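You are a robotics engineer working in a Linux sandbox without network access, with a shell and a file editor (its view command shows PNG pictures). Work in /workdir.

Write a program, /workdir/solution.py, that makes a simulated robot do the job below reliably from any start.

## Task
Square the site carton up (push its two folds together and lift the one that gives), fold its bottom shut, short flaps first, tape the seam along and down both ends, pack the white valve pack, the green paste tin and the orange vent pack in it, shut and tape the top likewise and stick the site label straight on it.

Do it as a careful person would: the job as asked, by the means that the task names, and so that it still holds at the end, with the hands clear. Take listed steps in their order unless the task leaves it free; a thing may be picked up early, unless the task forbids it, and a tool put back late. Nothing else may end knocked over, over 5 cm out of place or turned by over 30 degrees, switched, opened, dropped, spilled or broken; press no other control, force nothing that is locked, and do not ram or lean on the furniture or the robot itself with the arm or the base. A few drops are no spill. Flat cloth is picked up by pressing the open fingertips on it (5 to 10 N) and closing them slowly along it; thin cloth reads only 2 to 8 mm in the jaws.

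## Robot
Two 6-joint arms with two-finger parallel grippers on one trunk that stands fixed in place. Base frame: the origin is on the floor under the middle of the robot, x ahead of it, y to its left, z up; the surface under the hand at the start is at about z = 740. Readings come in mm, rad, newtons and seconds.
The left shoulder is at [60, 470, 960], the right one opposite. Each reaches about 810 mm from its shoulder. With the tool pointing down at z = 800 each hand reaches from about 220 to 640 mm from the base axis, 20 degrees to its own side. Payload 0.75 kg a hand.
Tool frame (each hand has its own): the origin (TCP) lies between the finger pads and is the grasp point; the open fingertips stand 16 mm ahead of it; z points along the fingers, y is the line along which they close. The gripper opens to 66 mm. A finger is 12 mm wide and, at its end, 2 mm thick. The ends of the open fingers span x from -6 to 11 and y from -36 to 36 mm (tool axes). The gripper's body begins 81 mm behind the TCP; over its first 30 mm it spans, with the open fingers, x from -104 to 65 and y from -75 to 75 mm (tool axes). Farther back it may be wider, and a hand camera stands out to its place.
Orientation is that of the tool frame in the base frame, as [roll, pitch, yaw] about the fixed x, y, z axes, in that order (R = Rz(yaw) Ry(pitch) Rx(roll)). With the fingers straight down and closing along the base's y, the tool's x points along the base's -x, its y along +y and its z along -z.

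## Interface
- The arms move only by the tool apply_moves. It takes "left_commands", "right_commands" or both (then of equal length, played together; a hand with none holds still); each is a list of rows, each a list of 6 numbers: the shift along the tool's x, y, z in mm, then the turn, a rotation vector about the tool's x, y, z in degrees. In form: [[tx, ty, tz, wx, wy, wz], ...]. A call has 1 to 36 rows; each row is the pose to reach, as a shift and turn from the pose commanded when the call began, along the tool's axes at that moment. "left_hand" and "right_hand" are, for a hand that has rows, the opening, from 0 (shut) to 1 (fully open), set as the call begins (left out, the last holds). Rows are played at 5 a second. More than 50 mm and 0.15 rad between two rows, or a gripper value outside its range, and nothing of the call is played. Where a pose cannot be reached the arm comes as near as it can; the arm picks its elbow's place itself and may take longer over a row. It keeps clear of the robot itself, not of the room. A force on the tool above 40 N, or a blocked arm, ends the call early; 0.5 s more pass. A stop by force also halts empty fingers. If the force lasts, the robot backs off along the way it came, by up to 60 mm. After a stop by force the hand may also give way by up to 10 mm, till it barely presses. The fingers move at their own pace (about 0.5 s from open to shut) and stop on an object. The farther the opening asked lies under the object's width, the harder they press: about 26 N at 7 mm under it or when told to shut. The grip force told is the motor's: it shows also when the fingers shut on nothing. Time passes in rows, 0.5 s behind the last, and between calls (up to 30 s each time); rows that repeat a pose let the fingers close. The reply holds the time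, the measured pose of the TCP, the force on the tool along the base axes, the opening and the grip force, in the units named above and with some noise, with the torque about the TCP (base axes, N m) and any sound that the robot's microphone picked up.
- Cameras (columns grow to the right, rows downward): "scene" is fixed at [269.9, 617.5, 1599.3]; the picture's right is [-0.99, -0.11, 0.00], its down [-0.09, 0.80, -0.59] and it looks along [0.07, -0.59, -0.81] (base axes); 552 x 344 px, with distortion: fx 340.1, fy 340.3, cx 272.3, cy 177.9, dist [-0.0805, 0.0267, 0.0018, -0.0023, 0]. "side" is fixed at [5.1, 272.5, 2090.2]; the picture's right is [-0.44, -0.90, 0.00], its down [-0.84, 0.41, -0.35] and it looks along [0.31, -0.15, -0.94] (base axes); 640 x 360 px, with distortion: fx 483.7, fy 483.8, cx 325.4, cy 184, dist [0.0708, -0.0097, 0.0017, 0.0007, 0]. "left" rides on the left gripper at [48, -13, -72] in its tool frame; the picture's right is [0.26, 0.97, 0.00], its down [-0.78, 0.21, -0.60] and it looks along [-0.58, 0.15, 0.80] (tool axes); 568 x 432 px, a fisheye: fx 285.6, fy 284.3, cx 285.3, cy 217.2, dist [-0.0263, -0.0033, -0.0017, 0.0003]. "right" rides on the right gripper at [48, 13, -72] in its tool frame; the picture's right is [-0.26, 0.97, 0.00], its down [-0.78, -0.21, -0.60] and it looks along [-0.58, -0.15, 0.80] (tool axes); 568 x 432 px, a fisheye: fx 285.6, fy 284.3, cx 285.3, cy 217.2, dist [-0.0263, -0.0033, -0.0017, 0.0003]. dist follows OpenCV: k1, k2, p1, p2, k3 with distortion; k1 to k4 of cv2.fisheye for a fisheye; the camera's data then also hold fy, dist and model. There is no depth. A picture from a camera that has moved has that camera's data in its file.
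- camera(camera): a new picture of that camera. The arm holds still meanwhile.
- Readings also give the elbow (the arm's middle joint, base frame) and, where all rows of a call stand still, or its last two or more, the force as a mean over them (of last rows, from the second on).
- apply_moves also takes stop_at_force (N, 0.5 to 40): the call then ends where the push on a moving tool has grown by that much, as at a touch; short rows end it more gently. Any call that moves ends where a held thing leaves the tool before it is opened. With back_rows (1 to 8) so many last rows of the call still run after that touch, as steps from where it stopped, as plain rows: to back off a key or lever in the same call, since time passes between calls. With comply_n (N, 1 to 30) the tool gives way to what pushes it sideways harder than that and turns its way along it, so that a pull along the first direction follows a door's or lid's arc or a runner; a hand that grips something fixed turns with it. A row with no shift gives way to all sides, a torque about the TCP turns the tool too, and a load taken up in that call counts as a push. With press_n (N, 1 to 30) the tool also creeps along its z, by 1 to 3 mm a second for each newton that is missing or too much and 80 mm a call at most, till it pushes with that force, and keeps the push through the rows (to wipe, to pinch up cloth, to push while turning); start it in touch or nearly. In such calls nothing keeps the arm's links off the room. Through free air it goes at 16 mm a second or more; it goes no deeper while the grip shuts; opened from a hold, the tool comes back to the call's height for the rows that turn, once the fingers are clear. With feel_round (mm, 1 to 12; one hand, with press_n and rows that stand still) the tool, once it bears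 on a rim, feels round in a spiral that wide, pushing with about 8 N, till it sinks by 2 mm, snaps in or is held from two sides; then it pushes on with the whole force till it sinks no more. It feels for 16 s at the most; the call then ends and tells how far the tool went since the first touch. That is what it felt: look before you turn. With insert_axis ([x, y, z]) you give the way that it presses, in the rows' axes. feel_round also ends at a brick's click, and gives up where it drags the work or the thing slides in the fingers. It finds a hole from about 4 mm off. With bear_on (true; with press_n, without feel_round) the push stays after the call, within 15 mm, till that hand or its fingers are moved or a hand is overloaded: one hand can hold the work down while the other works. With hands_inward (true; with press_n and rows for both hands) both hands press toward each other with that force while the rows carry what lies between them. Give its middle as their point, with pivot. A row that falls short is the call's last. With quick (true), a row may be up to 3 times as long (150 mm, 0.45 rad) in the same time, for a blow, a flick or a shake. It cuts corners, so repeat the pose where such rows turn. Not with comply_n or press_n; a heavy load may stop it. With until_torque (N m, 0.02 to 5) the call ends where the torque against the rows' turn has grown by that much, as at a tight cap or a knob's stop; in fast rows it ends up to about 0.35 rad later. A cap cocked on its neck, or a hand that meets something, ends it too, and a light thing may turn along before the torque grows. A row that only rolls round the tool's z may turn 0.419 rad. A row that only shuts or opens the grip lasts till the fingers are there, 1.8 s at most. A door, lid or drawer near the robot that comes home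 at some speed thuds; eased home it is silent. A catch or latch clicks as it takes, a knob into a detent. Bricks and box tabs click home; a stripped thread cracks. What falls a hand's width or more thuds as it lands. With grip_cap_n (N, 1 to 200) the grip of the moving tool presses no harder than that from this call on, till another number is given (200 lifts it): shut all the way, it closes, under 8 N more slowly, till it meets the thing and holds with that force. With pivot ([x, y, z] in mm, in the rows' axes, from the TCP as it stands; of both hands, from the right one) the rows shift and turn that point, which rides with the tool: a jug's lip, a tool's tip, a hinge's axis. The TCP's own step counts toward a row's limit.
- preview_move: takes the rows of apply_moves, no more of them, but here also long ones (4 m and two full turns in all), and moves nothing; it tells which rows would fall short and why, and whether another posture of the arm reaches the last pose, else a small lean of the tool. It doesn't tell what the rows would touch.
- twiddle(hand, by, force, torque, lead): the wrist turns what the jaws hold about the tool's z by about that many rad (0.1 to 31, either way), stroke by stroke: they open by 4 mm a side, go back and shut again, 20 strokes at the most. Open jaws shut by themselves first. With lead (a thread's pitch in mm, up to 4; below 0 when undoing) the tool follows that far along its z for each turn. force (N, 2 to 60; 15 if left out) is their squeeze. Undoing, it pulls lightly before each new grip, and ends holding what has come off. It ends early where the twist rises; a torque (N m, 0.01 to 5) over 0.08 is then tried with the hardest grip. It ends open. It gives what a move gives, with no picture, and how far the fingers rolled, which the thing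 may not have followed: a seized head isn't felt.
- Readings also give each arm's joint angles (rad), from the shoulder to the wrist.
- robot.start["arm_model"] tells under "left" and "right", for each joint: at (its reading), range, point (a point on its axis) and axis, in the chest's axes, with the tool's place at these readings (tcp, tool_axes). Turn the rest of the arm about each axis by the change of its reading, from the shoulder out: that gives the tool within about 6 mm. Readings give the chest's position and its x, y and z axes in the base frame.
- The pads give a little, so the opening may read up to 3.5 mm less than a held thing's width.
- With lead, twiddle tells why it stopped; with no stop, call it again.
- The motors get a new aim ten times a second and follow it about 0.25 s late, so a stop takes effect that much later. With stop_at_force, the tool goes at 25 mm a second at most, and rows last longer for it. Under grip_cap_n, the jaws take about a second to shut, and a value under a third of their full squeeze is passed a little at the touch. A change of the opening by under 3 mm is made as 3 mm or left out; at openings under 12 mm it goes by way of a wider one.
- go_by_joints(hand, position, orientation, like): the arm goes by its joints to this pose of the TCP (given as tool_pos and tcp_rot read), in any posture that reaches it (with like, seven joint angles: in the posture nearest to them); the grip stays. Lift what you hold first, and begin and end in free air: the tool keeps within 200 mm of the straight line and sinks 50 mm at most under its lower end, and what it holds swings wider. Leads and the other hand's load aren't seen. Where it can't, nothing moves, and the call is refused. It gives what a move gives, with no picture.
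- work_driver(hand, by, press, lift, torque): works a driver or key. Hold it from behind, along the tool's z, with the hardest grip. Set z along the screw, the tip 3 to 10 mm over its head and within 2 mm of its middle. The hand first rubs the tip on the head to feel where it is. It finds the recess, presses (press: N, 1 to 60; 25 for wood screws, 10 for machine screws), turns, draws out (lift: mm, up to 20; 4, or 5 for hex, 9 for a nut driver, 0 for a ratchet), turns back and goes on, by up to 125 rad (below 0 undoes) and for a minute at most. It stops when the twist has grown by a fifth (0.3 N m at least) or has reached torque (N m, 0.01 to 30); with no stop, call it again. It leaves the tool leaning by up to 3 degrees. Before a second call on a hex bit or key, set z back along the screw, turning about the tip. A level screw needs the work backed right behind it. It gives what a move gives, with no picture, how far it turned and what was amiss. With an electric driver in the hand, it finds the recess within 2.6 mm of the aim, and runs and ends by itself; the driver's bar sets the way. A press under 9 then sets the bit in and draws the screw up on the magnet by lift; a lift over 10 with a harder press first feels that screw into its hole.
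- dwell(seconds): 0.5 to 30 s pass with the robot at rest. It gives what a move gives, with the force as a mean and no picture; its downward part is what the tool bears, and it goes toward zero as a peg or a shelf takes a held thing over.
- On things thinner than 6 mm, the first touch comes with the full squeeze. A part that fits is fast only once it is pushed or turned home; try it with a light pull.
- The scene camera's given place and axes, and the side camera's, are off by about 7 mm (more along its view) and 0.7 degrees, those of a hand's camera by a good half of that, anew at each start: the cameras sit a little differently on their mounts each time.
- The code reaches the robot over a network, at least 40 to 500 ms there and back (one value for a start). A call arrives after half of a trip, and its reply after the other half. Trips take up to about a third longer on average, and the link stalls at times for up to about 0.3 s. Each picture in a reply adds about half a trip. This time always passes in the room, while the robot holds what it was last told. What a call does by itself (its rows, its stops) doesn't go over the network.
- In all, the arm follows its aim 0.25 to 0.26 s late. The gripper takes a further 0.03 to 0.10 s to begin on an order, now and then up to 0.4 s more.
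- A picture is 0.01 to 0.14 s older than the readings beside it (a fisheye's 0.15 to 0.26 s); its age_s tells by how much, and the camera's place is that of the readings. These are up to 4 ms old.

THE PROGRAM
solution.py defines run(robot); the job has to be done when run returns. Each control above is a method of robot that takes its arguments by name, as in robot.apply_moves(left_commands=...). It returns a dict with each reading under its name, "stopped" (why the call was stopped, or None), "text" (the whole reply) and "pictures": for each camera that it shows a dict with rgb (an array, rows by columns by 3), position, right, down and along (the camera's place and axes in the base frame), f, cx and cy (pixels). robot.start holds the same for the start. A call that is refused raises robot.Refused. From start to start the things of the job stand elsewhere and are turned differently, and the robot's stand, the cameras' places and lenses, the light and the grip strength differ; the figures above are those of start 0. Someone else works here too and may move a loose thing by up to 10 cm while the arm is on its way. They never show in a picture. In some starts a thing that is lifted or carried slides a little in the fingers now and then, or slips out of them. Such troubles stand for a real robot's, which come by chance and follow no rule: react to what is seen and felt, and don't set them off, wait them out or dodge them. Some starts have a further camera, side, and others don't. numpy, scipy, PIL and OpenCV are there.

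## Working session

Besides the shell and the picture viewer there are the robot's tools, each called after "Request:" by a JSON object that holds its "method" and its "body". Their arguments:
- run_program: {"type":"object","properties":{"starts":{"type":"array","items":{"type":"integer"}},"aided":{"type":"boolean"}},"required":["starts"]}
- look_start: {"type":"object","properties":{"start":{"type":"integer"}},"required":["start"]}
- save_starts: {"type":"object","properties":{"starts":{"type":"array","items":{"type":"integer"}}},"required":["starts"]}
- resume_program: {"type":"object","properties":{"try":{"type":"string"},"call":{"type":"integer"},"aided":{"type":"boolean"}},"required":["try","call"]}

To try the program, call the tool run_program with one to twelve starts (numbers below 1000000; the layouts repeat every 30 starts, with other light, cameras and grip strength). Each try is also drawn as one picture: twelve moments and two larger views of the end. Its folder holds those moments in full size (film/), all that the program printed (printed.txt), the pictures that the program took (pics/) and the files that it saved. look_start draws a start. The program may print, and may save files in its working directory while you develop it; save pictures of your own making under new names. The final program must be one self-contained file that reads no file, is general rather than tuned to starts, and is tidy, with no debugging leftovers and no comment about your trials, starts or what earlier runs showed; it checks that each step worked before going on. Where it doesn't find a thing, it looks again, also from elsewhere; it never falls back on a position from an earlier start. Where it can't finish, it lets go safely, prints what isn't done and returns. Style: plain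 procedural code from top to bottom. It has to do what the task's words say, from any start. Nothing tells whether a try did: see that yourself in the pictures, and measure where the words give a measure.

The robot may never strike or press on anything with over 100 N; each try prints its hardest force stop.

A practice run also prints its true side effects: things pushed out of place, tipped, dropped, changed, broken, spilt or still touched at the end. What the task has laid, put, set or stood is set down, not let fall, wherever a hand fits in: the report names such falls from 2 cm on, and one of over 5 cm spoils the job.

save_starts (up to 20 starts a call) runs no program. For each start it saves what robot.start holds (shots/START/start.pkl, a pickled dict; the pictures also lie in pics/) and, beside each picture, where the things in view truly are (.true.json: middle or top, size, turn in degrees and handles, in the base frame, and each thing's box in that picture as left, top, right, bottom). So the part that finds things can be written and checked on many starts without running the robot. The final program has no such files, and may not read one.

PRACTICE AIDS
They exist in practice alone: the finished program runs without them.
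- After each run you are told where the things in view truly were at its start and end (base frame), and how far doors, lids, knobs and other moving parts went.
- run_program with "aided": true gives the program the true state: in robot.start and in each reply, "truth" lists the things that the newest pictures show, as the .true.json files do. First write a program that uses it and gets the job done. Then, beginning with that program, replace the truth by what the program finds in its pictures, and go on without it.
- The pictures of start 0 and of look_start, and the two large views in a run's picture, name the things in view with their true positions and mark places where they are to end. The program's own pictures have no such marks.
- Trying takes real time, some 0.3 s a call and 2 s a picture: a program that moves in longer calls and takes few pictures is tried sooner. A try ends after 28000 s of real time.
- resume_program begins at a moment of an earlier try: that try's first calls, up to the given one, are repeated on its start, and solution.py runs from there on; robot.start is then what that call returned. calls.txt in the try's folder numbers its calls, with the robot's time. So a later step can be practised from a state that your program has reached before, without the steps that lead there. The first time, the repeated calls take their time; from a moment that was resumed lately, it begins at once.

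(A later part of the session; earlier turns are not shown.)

View /workdir/view/a.png

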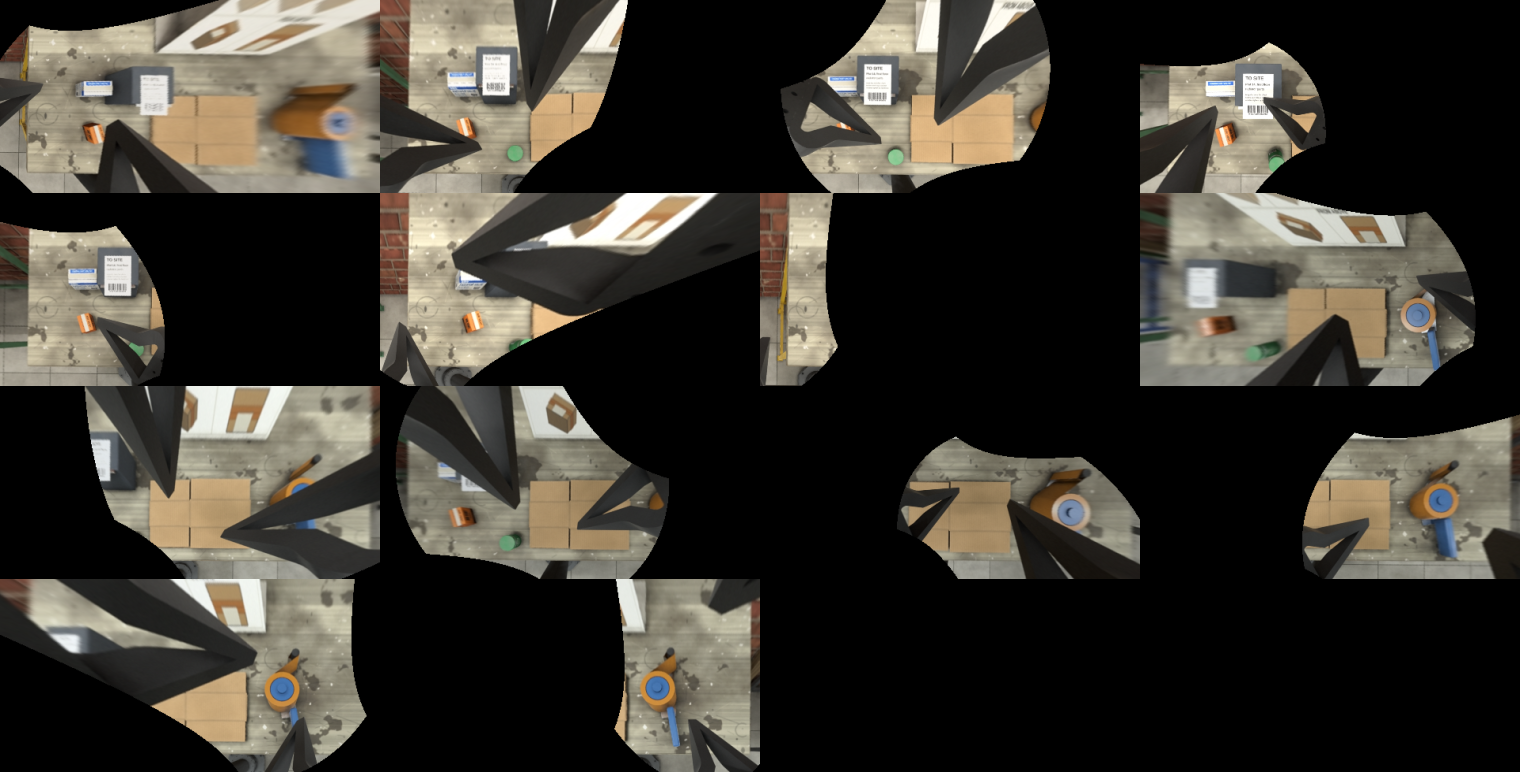

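```bash
cd /workdir && ls && wc -l src/*.py *.py tools/*.py && cat src/a_core.py
```

```text
__pycache__
dev.py
exp.py
lib0.py
pics
plan1.py
plan2.py
plan3.py
plan4.py
plan5.py
plan6.py
plan7.py
plan8.py
runs
shots
solution.py
src
start0
state
tools
view
  510 src/a_core.py
  138 src/b_room.py
   31 src/c_carton.py
  110 dev.py
   10 exp.py
   94 lib0.py
   20 plan1.py
   19 plan2.py
   22 plan3.py
   16 plan4.py
   36 plan5.py
   15 plan6.py
   23 plan7.py
   44 plan8.py
   15 solution.py
   72 tools/ba.py
   48 tools/design.py
   29 tools/fitm.py
    8 tools/layouts.py
   18 tools/mont.py
   12 tools/summ.py
 1290 total
import re

import numpy as np
import cv2
from scipy.optimize import least_squares
from scipy.spatial.transform import Rotation

X, Y, Z = np.eye(3)
BENCH = 740.0
SIDE = {"left": -1, "right": 1}
S = {}  # what the program knows: readings, calibration, the things on the bench


class Trouble(Exception):
    """A step did not work and cannot be made good."""


# ---------------------------------------------------------------- geometry

def unit(v):
    v = np.asarray(v, float)
    return v / np.linalg.norm(v)


def pose(p, R=None):
    T = np.eye(4)
    T[:3, 3] = p
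    if R is not None:
        T[:3, :3] = R
    return T


def inv(T):
    return pose(-T[:3, :3].T @ T[:3, 3], T[:3, :3].T)


def at(T, points):
    return np.asarray(points, float) @ T[:3, :3].T + T[:3, 3]


def turn(degrees):
    return Rotation.from_rotvec(np.radians(np.asarray(degrees, float))).as_matrix()


def angles(R):
    return np.degrees(Rotation.from_matrix(R).as_rotvec())


def rot_z(a):
    c, s = np.cos(a), np.sin(a)
    return np.array([[c, -s, 0], [s, c, 0], [0, 0, 1.0]])


def rot_y(a):
    c, s = np.cos(a), np.sin(a)
    return np.array([[c, 0, s], [0, 1.0, 0], [-s, 0, c]])


def sind(a):
    return np.sin(np.radians(a))


def cosd(a):
    return np.cos(np.radians(a))


def wrap(a, period=360.0):
    return (a + period / 2) % period - period / 2


def placed(x, y, yaw, z=BENCH):
    return pose([x, y, z], rot_z(np.radians(yaw)))


def yaw_of(T):
    return np.degrees(np.arctan2(T[1, 0], T[0, 0]))


def axes(z, x=None, y=None):
    """The orientation that points along z, with its x (or y) as near to the given one as can be."""
    z = unit(z)
    if x is None:
        x = np.cross(y, z)
    x = unit(x - z * np.dot(x, z))
    return np.column_stack([x, np.cross(z, x), z])


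def shifted(T, d):
    return pose(T[:3, 3] + d, T[:3, :3])


def turned(T, point, degrees):
    R = turn(degrees)
    return pose(point + R @ (T[:3, 3] - point), R @ T[:3, :3])


def tip_at(point, R):
    """The tool pose that has the fingertips at a point."""
    return pose(np.asarray(point, float) - 16 * R[:, 2], R)


def gap(A, B):
    """Shift (mm) and turn (degrees) from pose A to pose B, in base axes."""
    return np.r_[B[:3, 3] - A[:3, 3], angles(B[:3, :3] @ A[:3, :3].T)]


def between(A, B, t):
    d = gap(A, B) * t
    return pose(A[:3, 3] + d[:3], turn(d[3:]) @ A[:3, :3])


# ---------------------------------------------------------------- the arms

LOW = np.array([-3.054, -1.815, 0.035, -3.054, 0.0, -3.054])
HIGH = np.array([3.054, 1.2217, 3.1067, 3.054, 2.199, 3.054])
SOFTNESS = np.radians([0.8, 0.165, 0.13, 0.8, 0.48, 0.9])  # per N m
FRICTION = np.radians([0.13, 0.66, 0.42, 0.16, 0.2, 0.17])
PARKED = np.radians([-12.0, -14.0, 98.0, 0.0, 92.0, 0.0])


def links(hand, q):
    """Frames of the upper arm, the forearm, the wrist and the tool."""
    s = SIDE[hand]
    upper = pose([60, -470 * s, 960], rot_z(s * q[0]) @ rot_y(q[1]))
    fore = upper @ pose([60, 0, 300], rot_y(q[2]))
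    wrist = fore @ pose([0, 0, 300], rot_z(s * q[3]) @ rot_y(q[4]))
    return upper, fore, wrist, wrist @ pose([0, 0, 200], rot_z(s * q[5]))


def forward(hand, q):
    return links(hand, q)[3]


def inverse(hand, T):
    """Joint angles for a tool pose, with the wrist bent forward; None where the arm is too short."""
    s = SIDE[hand]
    w = T[:3, 3] - 200 * T[:3, 2] - [60, -470 * s, 960]
    out, upper = np.hypot(w[0], w[1]), np.hypot(60, 300)
    c = (w @ w - upper ** 2 - 300 ** 2) / (600 * upper)
    if abs(c) > 1:
        return None
    bend, crank = np.arccos(c), np.arctan2(60, 300)
    waist = np.arctan2(w[1], w[0])
    shoulder = np.arctan2(out, w[2]) - np.arctan2(300 * np.sin(bend), upper + 300 * np.cos(bend)) - crank
    M = (rot_z(waist) @ rot_y(shoulder + bend + crank)).T @ T[:3, :3]
    return np.array([s * waist, shoulder, bend + crank, s * np.arctan2(M[1, 2], M[0, 2]),
                     np.arccos(np.clip(M[2, 2], -1, 1)), s * np.arctan2(M[2, 1], -M[2, 0])])


def leeway(q):
    """Degrees left to the nearest joint limit, the stretched elbow or the stretched wrist."""
    if q is None:
        return -90.0
    return np.degrees(min((q - LOW).min(), (HIGH - q).min(), (q[2] - 0.4) / 2))


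def sag(hand, q, push=np.zeros(3)):
    """How far the joints give under the arm's weight, its load and a push (N) that it exerts."""
    s = SIDE[hand]
    upper, fore, wrist, tool = links(hand, q)
    axis = np.array([s * Z, upper[:3, 1], fore[:3, 1], s * fore[:3, 2], wrist[:3, 1], s * wrist[:3, 2]])
    lever = np.zeros((6, 3))
    lever[:2] += 5.9 * upper[:3, 2] + upper[:3, 0]
    lever[:3] += 3.3 * fore[:3, 2]
    lever += 0.65 * wrist[:3, 2] - 0.1 * tool[:3, 0]
    weight, centre = S["load"][hand]
    origin = np.array([upper[:3, 3]] * 2 + [fore[:3, 3]] + [wrist[:3, 3]] * 3)
    lever += weight * (at(tool, centre) - origin) / 1000
    torque = np.cross(lever, -Z) - np.cross(at(tool, S["point"][hand]) - origin, push) / 1000
    return SOFTNESS * (torque * axis).sum(1)


def read_pose(reply, hand):
    return pose(reply[hand + "_tool_pos"], Rotation.from_euler("xyz", reply[hand + "_tcp_rot"]).as_matrix())


def joints(hand):
    """The true joint angles, from the last reading."""
    return S["read"][hand] + S["offset"][hand]


def tool(hand):
    return forward(hand, joints(hand))


def opening(hand):
    return S["reply"][hand + "_grip_width"]


def force(hand):
    return np.array(S["reply"][hand + "_force"], float)


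def take_readings(reply):
    S["reply"] = {k: v for k, v in reply.items() if k != "pictures"}
    for hand in SIDE:
        told = np.array(reply[hand + "_joint angles"])[[0, 1, 3, 4, 5, 6]]
        fine = inverse(hand, read_pose(reply, hand))
        S["read"][hand] = fine if fine is not None and np.abs(fine - told).max() < 0.02 else told


def trust_reading(hand):
    """In free air the reading shows where the motors are aimed."""
    q = S["read"][hand]
    S["command"][hand] = forward(hand, q - sag(hand, q) + FRICTION * S["drag"][hand])
    S["aim"][hand], S["push"][hand] = joints(hand), np.zeros(3)


def commands(hand, path, push):
    """Motor poses that bring the true tool along a path of joint angles, against sag and friction."""
    out, before, drag = [], S["aim"][hand], S["drag"][hand]
    for q, now in zip(path, np.linspace(S["push"][hand], push, len(path) + 1)[1:]):
        drag = np.clip(drag + (q - before) / 0.002, -1, 1)
        before = q
        out.append((forward(hand, q - S["offset"][hand] - sag(hand, q, now) + FRICTION * drag), drag, q, now))
    return out


def play(paths, grip=None, push=None, **options):
    """Play joint paths of equal length, a row a point. Returns why they were stopped, or None.

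    The hands named in push bear on something, with a force that changes steadily to the one given."""
    push = push or {}
    steps = {hand: commands(hand, path, push.get(hand, np.zeros(3))) for hand, path in paths.items()}
    first = {hand: S["command"][hand] for hand in paths}
    rows = {hand: [] for hand in paths}
    for k in range(len(next(iter(steps.values())))):
        hops = [gap(first[hand], steps[hand][k][0]) for hand in paths]
        parts = int(max(max(np.linalg.norm(d[:3]) / 48, np.linalg.norm(d[3:]) / 8.3) for d in hops)) + 1
        for hand in paths:
            T, *rest = steps[hand][k]
            rows[hand] += [(between(first[hand], T, (i + 1) / parts), *rest) for i in range(parts)]
            first[hand] = T
    total = len(rows[hand])
    size = -(-total // -(-total // 36))
    for k in range(0, total, size):
        call = dict(options)
        for hand in paths:
            moves = [inv(S["command"][hand]) @ T for T, *_ in rows[hand][k:k + size]]
            call[hand + "_commands"] = [np.r_[M[:3, 3], angles(M[:3, :3])].round(3).tolist() for M in moves]
            if grip and hand in grip and k == 0:
                call[hand + "_hand"] = float(np.clip(grip[hand] / 66, 0, 1))
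        reply = S["robot"].apply_moves(**call)
        take_readings(reply)
        stopped = reply["stopped"] or ""
        for hand in paths:
            S["command"][hand], S["drag"][hand], S["aim"][hand], S["push"][hand] = rows[hand][k:k + size][-1]
            if stopped or hand not in push:
                trust_reading(hand)
        if "now the measured" in stopped:
            S["command"] = {hand: read_pose(reply, hand) for hand in SIDE}
        if "held thing left" in stopped and all(S["held"][hand] is None for hand in SIDE if f"{hand} hand" in stopped):
            done = min(k + int(re.search(r"row (\d+)", stopped)[1]), total) - 1
            rest = {hand: [q for _, _, q, _ in rows[hand][done:]] if hand in paths
                    else [S["aim"][hand]] * (total - done) for hand in SIDE}
            return play(rest, push={**{h: S["push"][h] for h in SIDE if h not in paths}, **push}, **options)
        if stopped:
            return stopped
    return None


def paced(paths, speed):
    """Resample joint paths of equal length to rows at a tool speed (mm/s), easing in and out."""
    cost = 0
    for hand, path in paths.items():
        tools = [forward(hand, q) for q in path]
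        hops = np.array([gap(a, b) for a, b in zip(tools, tools[1:])])
        cost = np.maximum(cost, np.maximum.reduce([
            np.linalg.norm(hops[:, :3], axis=1), 5.0 * np.linalg.norm(hops[:, 3:], axis=1),
            170 * np.abs(np.diff(path, axis=0)).max(1)]))
    way = np.r_[0, np.cumsum(cost + 1e-6)]
    count = int(way[-1] / (speed / 5)) + 1
    pace = np.minimum(1.0, 0.4 * np.minimum(np.arange(1, count + 3), np.arange(count + 2, 0, -1)))
    if way[-1] < 8:
        pace = np.ones(1)
    marks = np.cumsum(pace) / pace.sum() * way[-1]
    return {hand: np.column_stack([np.interp(marks, way, column) for column in np.array(path).T])
            for hand, path in paths.items()}


def solved(hand, poses):
    path = [inverse(hand, T) for T in poses]
    if any(leeway(q) < 0 for q in path):
        raise Trouble(f"the {hand} arm cannot reach along its way")


def follow(ways, speed=150, **options):
    """Lead the tools through lists of poses of equal length, in straight lines."""
    paths = {}
    for hand, way in ways.items():
        way = [forward(hand, S["aim"][hand])] + list(way)
        parts = max(1, 12 // (len(way) - 1))
        paths[hand] = solved(hand, way[:1] + [between(a, b, (i + 1) / parts)
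                                              for a, b in zip(way, way[1:]) for i in range(parts)])
    return play(paced(paths, speed), **options)


def swing(goals, speed=200, **options):
    """Go to joint angles on a straight line of the joints."""
    return play(paced({hand: np.linspace(S["aim"][hand], q, 16) for hand, q in goals.items()}, speed), **options)


def settle(goals, within=1.5):
    """Take out what the soft joints have left over at poses in free air."""
    for _ in range(3):
        off = {hand: T for hand, T in goals.items() if np.linalg.norm(gap(tool(hand), T)[:3]) > within}
        if not off:
            return
        play({hand: solved(hand, [T]) for hand, T in off.items()})


def bear(push, rows=4):
    """Change the force with which the hands push where they stand."""
    return play({hand: [S["aim"][hand]] * rows for hand in push}, push=push)


def set_grip(hand, width, rows=3, **options):
    """Work the fingers while the arm stands still."""
    reply = S["robot"].apply_moves(**{hand + "_commands": [[0.0] * 6] * rows,
                                      hand + "_hand": float(np.clip(width / 66, 0, 1))}, **options)
    take_readings(reply)
    return opening(hand)


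def begin(robot):
    S.update(robot=robot, read={}, command={}, aim={}, push={}, mount={}, told_mount={}, fixed={}, room={},
             held={hand: None for hand in SIDE})
    for name in ("offset", "drag"):
        S[name] = {hand: np.zeros(6) for hand in SIDE}
    S["load"] = {hand: (0.0, np.zeros(3)) for hand in SIDE}
    S["point"] = {hand: 16 * Z for hand in SIDE}
    take_readings(robot.start)
    for hand in SIDE:
        S["mount"][hand] = S["told_mount"][hand] = (
            inv(read_pose(robot.start, hand)) @ told_place(robot.start["pictures"][hand]))
        trust_reading(hand)


# ---------------------------------------------------------------- the cameras

def told_place(picture):
    u, _, v = np.linalg.svd(np.column_stack([picture["right"], picture["down"], picture["along"]]))
    return pose(picture["position"], u @ v)


def place_of(view):
    """Where the camera of a picture truly was."""
    name = view["name"]
    if name in SIDE:
        return forward(name, view["read"] + S["offset"][name]) @ S["mount"][name]
    return S["fixed"].get(name, told_place(view))


def look(name):
    """A new picture, with its camera's true place."""
    if name in SIDE:
        take_readings(S["robot"].dwell(seconds=0.5))
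    view = dict(S["robot"].camera(camera=name)["pictures"][name], name=name)
    if name in SIDE:
        q = inverse(name, told_place(view) @ inv(S["told_mount"][name]))
        view["read"] = q if q is not None and np.abs(q - S["read"][name]).max() < 0.03 else S["read"][name]
    view["place"] = place_of(view)
    return view


def project(view, points):
    """Pixels of points in the base frame."""
    points = np.asarray(points, float)
    x, y, z = at(inv(view["place"]), points.reshape(-1, 3)).T
    k = view["dist"]
    if view["model"] == "fisheye":
        r = np.hypot(x, y) + 1e-9
        t = np.arctan2(r, z)
        t2 = np.minimum(t * t, 2.5)
        g = t * (1 + t2 * (k[0] + t2 * (k[1] + t2 * (k[2] + t2 * k[3])))) / r
        u, v = x * g, y * g
    else:
        x, y = x / np.maximum(z, 1.0), y / np.maximum(z, 1.0)
        r2 = np.minimum(x * x + y * y, 1.5)
        g = 1 + r2 * (k[0] + r2 * (k[1] + r2 * k[4]))
        u = x * g + 2 * k[2] * x * y + k[3] * (r2 + 2 * x * x)
        v = y * g + 2 * k[3] * x * y + k[2] * (r2 + 2 * y * y)
    pixels = np.stack([u * view["f"] + view["cx"], v * view["fy"] + view["cy"]], -1)
    return pixels.reshape(points.shape[:-1] + (2,))


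def in_picture(view, pixels, rim=4):
    rows, columns = view["rgb"].shape[:2]
    u, v = pixels[..., 0], pixels[..., 1]
    inside = (u > rim) & (v > rim) & (u < columns - 1 - rim) & (v < rows - 1 - rim)
    if view["model"] == "fisheye":
        inside &= np.hypot(u - view["cx"], v - view["cy"]) < 0.98 * view["f"] - rim
    return inside


def grid(corner, right, down, columns, rows):
    return (np.asarray(corner, float) + np.arange(columns)[None, :, None] * np.asarray(right, float)
            + np.arange(rows)[:, None, None] * np.asarray(down, float))


def sampled(view, points, image=None):
    """What a picture shows at an array (rows, columns, 3) of points, and which of them are in it."""
    pixels = project(view, points).astype(np.float32)
    image = view["rgb"] if image is None else image
    return cv2.remap(image, pixels[..., 0], pixels[..., 1], cv2.INTER_LINEAR), in_picture(view, pixels)


# ---------------------------------------------------------------- calibration

SURVEY = np.radians([[-26, 10, 110, 61, 65, 99], [53, 7, 100, 4, 60, 83], [34, 29, 74, 34, 82, 42],
                     [47, 46, 59, -35, 83, -120], [66, 25, 86, -48, 99, -111], [36, -32, 154, -66, 50, -48],
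                     [-57, -23, 141, 54, 66, 8]])


def bench_marks(view):
    """Marks in the grain of the bench: their places on it, their looks and their rays in the camera."""
    eye = view["place"][:3, 3]
    points = grid([230, eye[1] - 450, BENCH], X, Y, 620, 900)
    flat, inside = sampled(view, points)
    inside &= np.linalg.norm(points - eye, axis=2) < 1.9 * (eye[2] - BENCH)
    grey = cv2.GaussianBlur(cv2.cvtColor(flat, cv2.COLOR_RGB2GRAY), (0, 0), 0.8)
    sift = cv2.SIFT_create(contrastThreshold=0.008, edgeThreshold=8)
    found = sift.detect(grey, cv2.erode(inside.astype(np.uint8), np.ones((9, 9))))
    found = sorted({k.pt: k for k in found}.values(), key=lambda k: -k.response)[:1500]
    if len(found) < 12:
        return None
    for k in found:
        k.angle = 0
    found, looks = sift.compute(grey, found)
    places = points[0, 0] + np.array([[*k.pt, 0] for k in found])
    return places, looks, at(inv(view["place"]), places)


def shared_marks(a, b, reach):
    """Rays to the marks that two pictures have in common."""
    unlike = (a[1] ** 2).sum(1)[:, None] + (b[1] ** 2).sum(1) - 2 * a[1] @ b[1].T
    unlike[np.hypot(a[0][:, :1] - b[0][:, 0], a[0][:, 1:2] - b[0][:, 1]) > reach] = 1e9
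    partner, best = unlike.argmin(1), np.partition(unlike, 1, axis=1)
    i = np.flatnonzero((best[:, 0] < 0.7 * best[:, 1]) & (best[:, 0] < 260 ** 2)
                       & (unlike.argmin(0)[partner] == np.arange(len(partner))))
    if len(i) < 12:
        return None
    _, fits = cv2.findHomography(a[0][i, :2], b[0][partner[i], :2], cv2.RANSAC, 1.5)
    if fits is None or fits.sum() < 12:
        return None
    i = i[fits.ravel() > 0]
    return a[2][i], b[2][partner[i]]


def calibrate(views):
    """Find the joints' offsets and the hand cameras' mounts that make all pictures of the bench agree."""
    spread = np.tile([2, 1, 1, 2, 2, 2, 4, 4, 4, 0.4, 0.4, 0.4], 2)

    def adopt(errors):
        for hand, e in zip(SIDE, errors.reshape(2, 12)):
            S["offset"][hand] = np.radians(e[:6])
            S["mount"][hand] = shifted(pose(np.zeros(3), turn(e[9:])) @ S["told_mount"][hand], e[6:9])
        for view in views:
            view["place"] = place_of(view)

    def mismatch(errors):
        adopt(errors)
        places = np.array([view["place"] for view in views])
        hits, ranges = [], 0
        for index, ray in ((first, rays_a), (second, rays_b)):
            way = np.einsum("nij,nj->ni", places[index, :3, :3], ray)
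            way *= ((BENCH - places[index, 2, 3]) / way[:, 2])[:, None]
            hits.append(places[index, :2, 3] + way[:, :2])
            ranges = ranges + np.linalg.norm(way, axis=1)
        return (hits[0] - hits[1]) * (600 / ranges)[:, None]

    errors = np.zeros(24)
    for reach, scales in ((110, (30, 10, 4, 2, 1)), (6, (1, 0.7, 0.7))):
        marks = [bench_marks(view) for view in views]
        pairs = [(i, j, shared_marks(marks[i], marks[j], reach))
                 for i in range(len(views)) for j in range(i) if marks[i] and marks[j]]
        pairs = [p for p in pairs if p[2]]
        if sum(views[i]["name"] != views[j]["name"] for i, j, _ in pairs) < 2 or len(pairs) < len(views):
            return False
        first, second = (np.concatenate([[p[k]] * len(p[2][0]) for p in pairs]) for k in (0, 1))
        rays_a, rays_b = (np.vstack([p[2][k] for p in pairs]) for k in (0, 1))
        share = np.concatenate([[min(1.0, 30 / len(p[2][0]))] * len(p[2][0]) for p in pairs])
        for scale in scales:
            for _ in range(2):
                miss = mismatch(errors)
                weight = np.repeat(share / (scale ** 2 + (miss ** 2).sum(1)), 2)
                slope = np.column_stack([(mismatch(errors + d) - miss).ravel() * 1e3 for d in np.eye(24) / 1e3])
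                errors = errors - np.linalg.solve(slope.T @ (slope * weight[:, None]) + np.diag(spread ** -2.0),
                                                  slope.T @ (miss.ravel() * weight) + errors / spread ** 2)
        left_over = np.median(np.linalg.norm(mismatch(errors), axis=1))
    for hand in SIDE:
        S["aim"][hand] = joints(hand)
    S["fit"] = (len(pairs), len(first), left_over, errors)
    return left_over < 1.5


def survey():
    """Look the bench over with both hand cameras and calibrate the arms on what they saw."""
    views = []
    swing({hand: PARKED for hand in SIDE})
    for extra in (0.0, 0.12):
        for hand in SIDE:
            for q in SURVEY:
                swing({hand: q - [extra, 0, extra / 2, 0, 0, 2 * extra]})
                views.append(look(hand))
            swing({hand: PARKED})
        if calibrate(views):
            return views
    raise Trouble("the arms could not be calibrated on the bench")
```

```bash
cd /workdir && cat src/b_room.py src/c_carton.py dev.py
```

```text
# ---------------------------------------------------------------- keeping clear

def lattice(xs, ys, zs, radius):
    return np.array([[x, y, z, radius] for x in xs for y in ys for z in zs], float)


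FINGER = np.vstack([lattice(np.array([-1, 0, 1]) * wide, [r, thick - r], [z], r) for z, wide, thick, r in (
    (14, 4, 2, 1), (4, 6, 6, 2), (-8, 9, 10, 3), (-20, 11, 14, 4), (-34, 14, 21, 5), (-48, 18, 26, 6),
    (-64, 18, 26, 6))])
HAND = np.vstack([lattice([-11, 11], np.linspace(-64, 64, 9), [-86], 11),
                  lattice([30, 52], [-22, 0, 22], [-80], 14),
                  lattice([-46, -65, -84, -103], [-11, 11], [-107, -125], 11),
                  lattice([0], [0], np.linspace(-125, -205, 5), 38)])


def grip_balls(width):
    """The gripper as balls (x, y, z, radius) in the tool frame."""
    finger = FINGER + [0, width / 2, 0, 0]
    return np.vstack([finger, finger * [1, -1, 1, 1], HAND])


def moved(T, balls):
    return np.column_stack([at(T, balls[:, :3]), balls[:, 3]])


def arm_balls(hand, q, width=None, laden=True):
    upper, fore, _, T = links(hand, q)
    held = [moved(T, S["held"][hand])] if laden and S["held"][hand] is not None else []
    return np.vstack([moved(T, grip_balls(opening(hand) if width is None else width)),
                      moved(fore, lattice([0], [0], np.linspace(0, 280, 8), 38)),
                      moved(upper, lattice([0], [0], [180, 240, 290], 45))] + held)


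def block(T, size, centre=(0, 0, 0)):
    return inv(T @ pose(centre)), np.asarray(size, float) / 2


def room(skip=()):
    return [b for name, blocks in S["room"].items() if name not in skip for b in blocks]


def distance(balls, blocks):
    """The least distance between some balls and some blocks."""
    if not blocks:
        return 999.0
    back, half = np.array([b[0] for b in blocks]), np.array([b[1] for b in blocks])
    d = np.abs(balls[:, :3] @ back[:, :3, :3].transpose(0, 2, 1) + back[:, None, :3, 3]) - half[:, None]
    return (np.linalg.norm(np.maximum(d, 0), axis=2) + np.minimum(d.max(2), 0) - balls[:, 3]).min()


def apart(a, b):
    a, b = a[a[:, 3] > 4.5], b[b[:, 3] > 4.5]
    d2 = (a[:, :3] ** 2).sum(1)[:, None] + (b[:, :3] ** 2).sum(1) - 2 * a[:, :3] @ b[:, :3].T
    return (np.sqrt(np.maximum(d2, 0)) - a[:, 3:] - b[:, 3]).min()


def other(hand):
    return "left" if hand == "right" else "right"


def ease(q):
    """Degrees to the nearest joint limit or stretched joint, where the wrist's counts as well."""
    return leeway(q) if q is None else min(leeway(q), np.degrees(q[4]) - 8)


def margin(hand, poses, skip=(), width=None, laden=True):
    """How well an arm can take a run of poses: the least of its clearance (mm) and three times its ease."""
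    path = [inverse(hand, T) for T in poses]
    least = 3 * min(ease(q) for q in path)
    if least < 0:
        return least - 50
    if len(path) > 1 and np.abs(np.diff(path, axis=0)).max() > 1.7:
        return -50.0
    blocks = room(skip)
    return min(least, *(distance(arm_balls(hand, q, width, laden), blocks) for q in path))


def route(hand, goal, skip=(), keep=25.0):
    """Corners of a way in joint angles that keeps clear of the room and the other arm."""
    start, blocks, partner = S["aim"][hand], room(skip), arm_balls(other(hand), S["aim"][other(hand)])

    def free(q):
        balls = arm_balls(hand, q)
        return min(distance(balls, blocks), apart(balls, partner) - 10)

    ends = [(q, free(q) - 2) for q in (start, goal)]

    def passable(a, b):
        count = int(np.abs(b - a) @ [600, 600, 500, 250, 300, 150] / 25) + 2
        way = np.linspace(a, b, count)
        for q in way[np.argsort(np.arange(count) * 0.618 % 1)]:
            if free(q) < min(keep, *(there + 40 * np.abs(q - end).max() for end, there in ends)):
                return False
        return True

    if passable(start, goal):
        return [start, goal]
    chance = np.random.default_rng(0)
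    trees = [[[start]], [[goal]]]
    for k in range(900):
        mine, theirs = trees[k % 2], trees[1 - k % 2]
        way = mine[chance.integers(len(mine))]
        lift = np.array([0, -0.5, -0.2, 0, 0, 0]) * chance.random()
        q = way[-1] + (theirs[0][0] - way[-1]) * chance.random() * 0.5 + lift + chance.normal(0, 0.08 + k / 2500, 6)
        if ease(q) < 2 or not passable(way[-1], q):
            continue
        mine.append(way + [q])
        for rest in sorted(theirs, key=lambda w: np.abs(w[-1] - q).sum())[:2]:
            if passable(q, rest[-1]):
                corners = mine[-1] + rest[::-1] if k % 2 == 0 else rest + mine[-1][::-1]
                short = [0]
                while short[-1] < len(corners) - 1:
                    i = short[-1]
                    short.append(next(j for j in range(len(corners) - 1, i, -1)
                                      if j == i + 1 or passable(corners[i], corners[j])))
                return [corners[i] for i in short]
    raise Trouble(f"no clear way was found for the {hand} arm")


def travel(hand, goal, skip=(), speed=200, **options):
    """Take an arm through free air to a tool pose or to joint angles."""
    corners = route(hand, solved(hand, [goal])[0] if goal.shape == (4, 4) else goal, skip)
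    for k, q in enumerate(corners[1:]):
        stopped = swing({hand: q}, speed, **options)
        if stopped:
            raise Trouble(f"the {hand} arm was stopped on its way: {stopped}")


def backed(T, by):
    return T @ pose([0, 0, -by])


def furnish(edge):
    """The fixed things: the bench from its front edge on, and the robot's own stand."""
    S["room"]["bench"] = [block(pose([edge + 400, 0, BENCH - 100]), [800, 2400, 200])]
    S["room"]["stand"] = [block(pose([-10, 0, 735]), [400, 1300, 200])]


# ---------------------------------------------------------------- the carton's shape

LENGTH, WIDTH, HEIGHT, BOARD, FLAP = 227.0, 157.0, 105.5, 3.5, 76.0
STILTS = 51.0 + FLAP  # height of the carton's middle when it stands on straight flaps


def hinge(K, side, end=1):
    """Frame of a flap's crease: x along it, y inward, z along the straight flap.

    K is the carton's middle, with x along its length and z toward the end that is worked on.
    Sides 0 and 2 (along +x and -x) are the short ones."""
    out = rot_z(side * np.pi / 2) @ X
    reach, rise = ((LENGTH - BOARD) / 2, 47.0) if side % 2 == 0 else ((WIDTH - BOARD) / 2, 51.0)
    return K @ pose(out * reach + end * rise * Z, axes(end * Z, y=-out))


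def flap(K, side, angle, end=1):
    """Frame of a flap that is folded inward by an angle."""
    return hinge(K, side, end) @ pose(np.zeros(3), turn(-angle * X))


def carton_blocks(K, upper=(0, 0, 0, 0), lower=(0, 0, 0, 0)):
    blocks = []
    for side in range(4):
        span = (WIDTH if side % 2 == 0 else LENGTH) - 2 * BOARD
        blocks.append(block(hinge(K, side), [span, BOARD, 100], [0, 0, -49]))
        blocks += [block(flap(K, side, folds[side], end), [span - 4, BOARD, FLAP], [0, 0, FLAP / 2])
                   for end, folds in ((1, upper), (-1, lower))]
    return blocks
"""development harness: loads src/*.py into one namespace, logs calls, saves checkpoints for resume"""
import glob, pickle, os, json, sys, time
for _f in sorted(glob.glob('/workdir/src/*.py')):
    exec(compile(open(_f).read(), _f, 'exec'), globals())
np.set_printoptions(precision=1, suppress=True, linewidth=200)
class Counted:
    def __init__(s, robot, n=0): s.r = robot; s.n = n; s.start = robot.start; s.Refused = robot.Refused; s.truth = {}; s.note(robot.start); s.log=[]
    def note(s, r):
        for t in r.get('truth') or []: s.truth[t['name']] = dict(t, call=s.n)
    def __getattr__(s, k):
        f = getattr(s.r, k)
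        def g(**kw):
            s.n += 1; r = f(**kw); s.note(r); s.fresh = r.get('truth')
            if r.get('stopped'): print('  [call', s.n, 'stopped:', r['stopped'][:100], ']')
            extra = [l for l in r.get('text', '').split('\n') if l and not l.startswith(('clock', 'left_', 'right_', 'chest', 'taken', 'left joints', 'right joints','stop'))]
            if extra: print('  [call', s.n, extra, ']')
            return r
        return g
def checkpoint(name, **more):
    r = S['robot']; d = {k: v for k, v in S.items() if k != 'robot'}; d.update(more)
    tr = os.path.basename(os.getcwd())
    pickle.dump((d, r.n, r.truth, tr), open(f'/workdir/state/{name}.pkl', 'wb'))
    print('CHECKPOINT', name, 'try', tr, 'call', r.n)
def restore(robot, name):
    d, n, truth, tr = pickle.load(open(f'/workdir/state/{name}.pkl', 'rb'))
    S.update(room={},held={h:None for h in SIDE},point={h:16*Z for h in SIDE},push={h:np.zeros(3) for h in SIDE}); S.update(d); S['robot'] = Counted(robot, n); S['robot'].truth = {**truth, **S['robot'].truth}
def offline(name):
    d, n, truth, tr = pickle.load(open(f'/workdir/state/{name}.pkl', 'rb')); S.update(room={},held={h:None for h in SIDE}); S.update(d); return truth
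def startno(): return int(os.getcwd().split('start')[-1].split('_')[0])
SHOTS = []
def snap(name, label=''):
    v = look(name); im = v['rgb'][:, :, ::-1].copy()
    if name in SIDE: im = cv2.rotate(im, cv2.ROTATE_180)
    cv2.putText(im, f"{S['robot'].n} {label}", (3, 14), 0, 0.5, (0, 255, 255), 1); SHOTS.append(im); return v
def sheet(cols=3, w=480, out='/workdir/view/a.png'):
    sys.path.insert(0, '/workdir/tools'); from mont import mont
    if SHOTS: mont(SHOTS, out, cols, w)
def tru(name): return S['robot'].truth[name]
def carton_truth():
    s = ''
    for t in S['robot'].fresh or []:
        n = t['name']
        if n == 'site carton': s += f" C{t['centre']} y{t['yaw']} t{t['tilt']}"
        elif n.startswith('site carton') and 'now' in t: s += ' ' + ''.join(w[0] if w != 'back' else 'k' for w in n.split()[2:4]) + f"={t['now']:.0f}"
    return s
def show(h, label=''):
    print(label, h[0].upper(), tool(h)[:3, 3], 'F', force(h), 'w', opening(h), 'lag', (tool(h)[:3, 3] - forward(h, S['aim'][h])[:3, 3]))
def look_from(hand, target, way, dist, up=None):
    """tool pose whose camera looks at target along way"""
    best=None
    for roll in range(0,360,15):
        R=axes(way,x=turn(unit(way)*roll)@np.cross(way,[0.3,0.1,1.0]))
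        T=pose(np.array(target)-unit(way)*dist,R)@inv(S['mount'][hand]); q=inverse(hand,T)
        if leeway(q)>5:
            sc=T[2,3]+0.5*at(T,[0,0,-200])[2]-20*abs(q-S['aim'][hand]).max()
            if best is None or sc>best[0]: best=(sc,q)
def gunpose():
    t=tru('blue tape gun'); return placed(*t['centre'][:2],t['yaw'],t['centre'][2])
def gun_true(cam='right'):
    """full pose of the gun from the truth (centre, handle, yaw, tilt), started from the expected one"""
    S['robot'].camera(camera=cam); t=tru('blue tape gun')
    if t['call']!=S['robot'].n: S['robot'].camera(camera='scene'); t=tru('blue tape gun')
    R0=(tool('right')@inv(S['grasp']))[:3,:3]; c=np.array(t['centre']); h=np.array(t['handles'][0])-c
    def res(w):
        R=turn(w)@R0
        return np.r_[(R@[-93,-18,0]-h)/0.5,(np.degrees(np.arccos(np.clip(R[2,2],-1,1)))-t['tilt'])/0.4,wrap(yaw_of(R)-t['yaw'])*np.hypot(*R[:2,0])/0.4,w/50]
    return pose(c,turn(least_squares(res,np.zeros(3)).x)@R0)
def slip(label=''):
    G=gun_true(); E=tool('right')@inv(S['grasp']); D=inv(E)@G
    print(label,'slip: at grip',at(D,S['grasp'][:3,3])-S['grasp'][:3,3],'rot(gun axes)',angles(D[:3,:3]),'roller',at(G,[141,-50,0]),'w',opening('right'),'F',force('right'),'ff',S['reply']['right_finger_force']); return G
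def grasp(s,sign=1,x=-62,z=-2):
    return pose([x,-18,z],axes([sind(s),0,-cosd(s)],x=sign*np.array([cosd(s),0,sind(s)])))
def gun_at(pt,fwd,p):
    xg=fwd*cosd(p)-Z*sind(p); yg=fwd*sind(p)+Z*cosd(p); R=np.column_stack([xg,yg,np.cross(xg,yg)])
    return pose(pt-R@[141,-50,0],R)

def true_room(truth,edge=265):
    furnish(edge)
    for n,k in (('white valve pack','valve'),('green paste tin','tin'),('orange vent pack','vent'),('label feeder','feeder'),('site label','label'),('blue tape gun','gun')):
        t=truth[n]; S['room'][k]=[block(placed(*t['centre'][:2],t['yaw'],t['centre'][2]),t['size'])]
    S['room']['leaflet']=[block(placed(720,-150,-90,872),[420,193,265])]
def carton_pose():
    """K from the truth: x along length, z toward the BOTTOM flaps; flap angles in hinge() order"""
    T=S['robot'].truth; n=S['robot'].n; pts=[]; loc=[]
    for side,w in ((0,'right'),(1,'back'),(2,'left'),(3,'front')):
        for end,e in ((1,'bottom'),(-1,'top')):
            t=T.get(f'site carton {w} {e} flap')
            if t and t['call']>=n-3:
                H=hinge(np.eye(4),side,end); pts+=[t['pivot'],t['centre']]; loc+=[H[:3,3],at(flap(np.eye(4),side,t['now'],end),[0,0,38])]
    pts,loc=np.array(pts,float),np.array(loc)
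    R=Rotation.align_vectors(pts-pts.mean(0),loc-loc.mean(0))[0].as_matrix(); K=pose(pts.mean(0)-R@loc.mean(0),R)
    fl=lambda e:[T.get(f'site carton {w} {e} flap',{}).get('now',0) for w in ('right','back','left','front')]
    return K,fl('bottom'),fl('top'),np.abs(at(K,loc)-pts).max()
def state(label='',cams=('side','scene')):
    for c in cams: S['robot'].camera(camera=c)
    K,b,t,e=carton_pose(); T=S['robot'].truth
    print(label,'K',K[:3,3],'yaw %.1f tilt %.1f'%(yaw_of(K),np.degrees(np.arccos(K[2,2]))),'bot',np.array(b),'top',np.array(t),'wall',max((T[k] for k in('site carton left wall','site carton right wall') if k in T),key=lambda t:t['call'])['now'],'err %.0f'%e,[t['name'] for t in S['robot'].fresh if 'tape' in t['name'] and 'gun' not in t['name']] or '')
    return K,b,t
def why(hand,poses,skip=(),width=None):
    out=[]
    for T in poses:
        q=inverse(hand,T)
        if q is None: out.append('far'); continue
        b=arm_balls(hand,q,width); d={n:distance(b,bl) for n,bl in S['room'].items() if n not in skip}
        j=np.argmin(np.minimum(q-LOW,HIGH-q)); d[f'ease(q{j+1},q3={np.degrees(q[2]):.0f},q5={np.degrees(q[4]):.0f})']=3*ease(q); n=min(d,key=d.get); out.append(f'{n}:{d[n]:.0f}')
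    return ' '.join(out)
def off(name):
    import types
    d,n,truth,tr=pickle.load(open(f'/workdir/state/{name}.pkl','rb')); offline(name); S['robot']=types.SimpleNamespace(truth=truth,n=n); return truth
```

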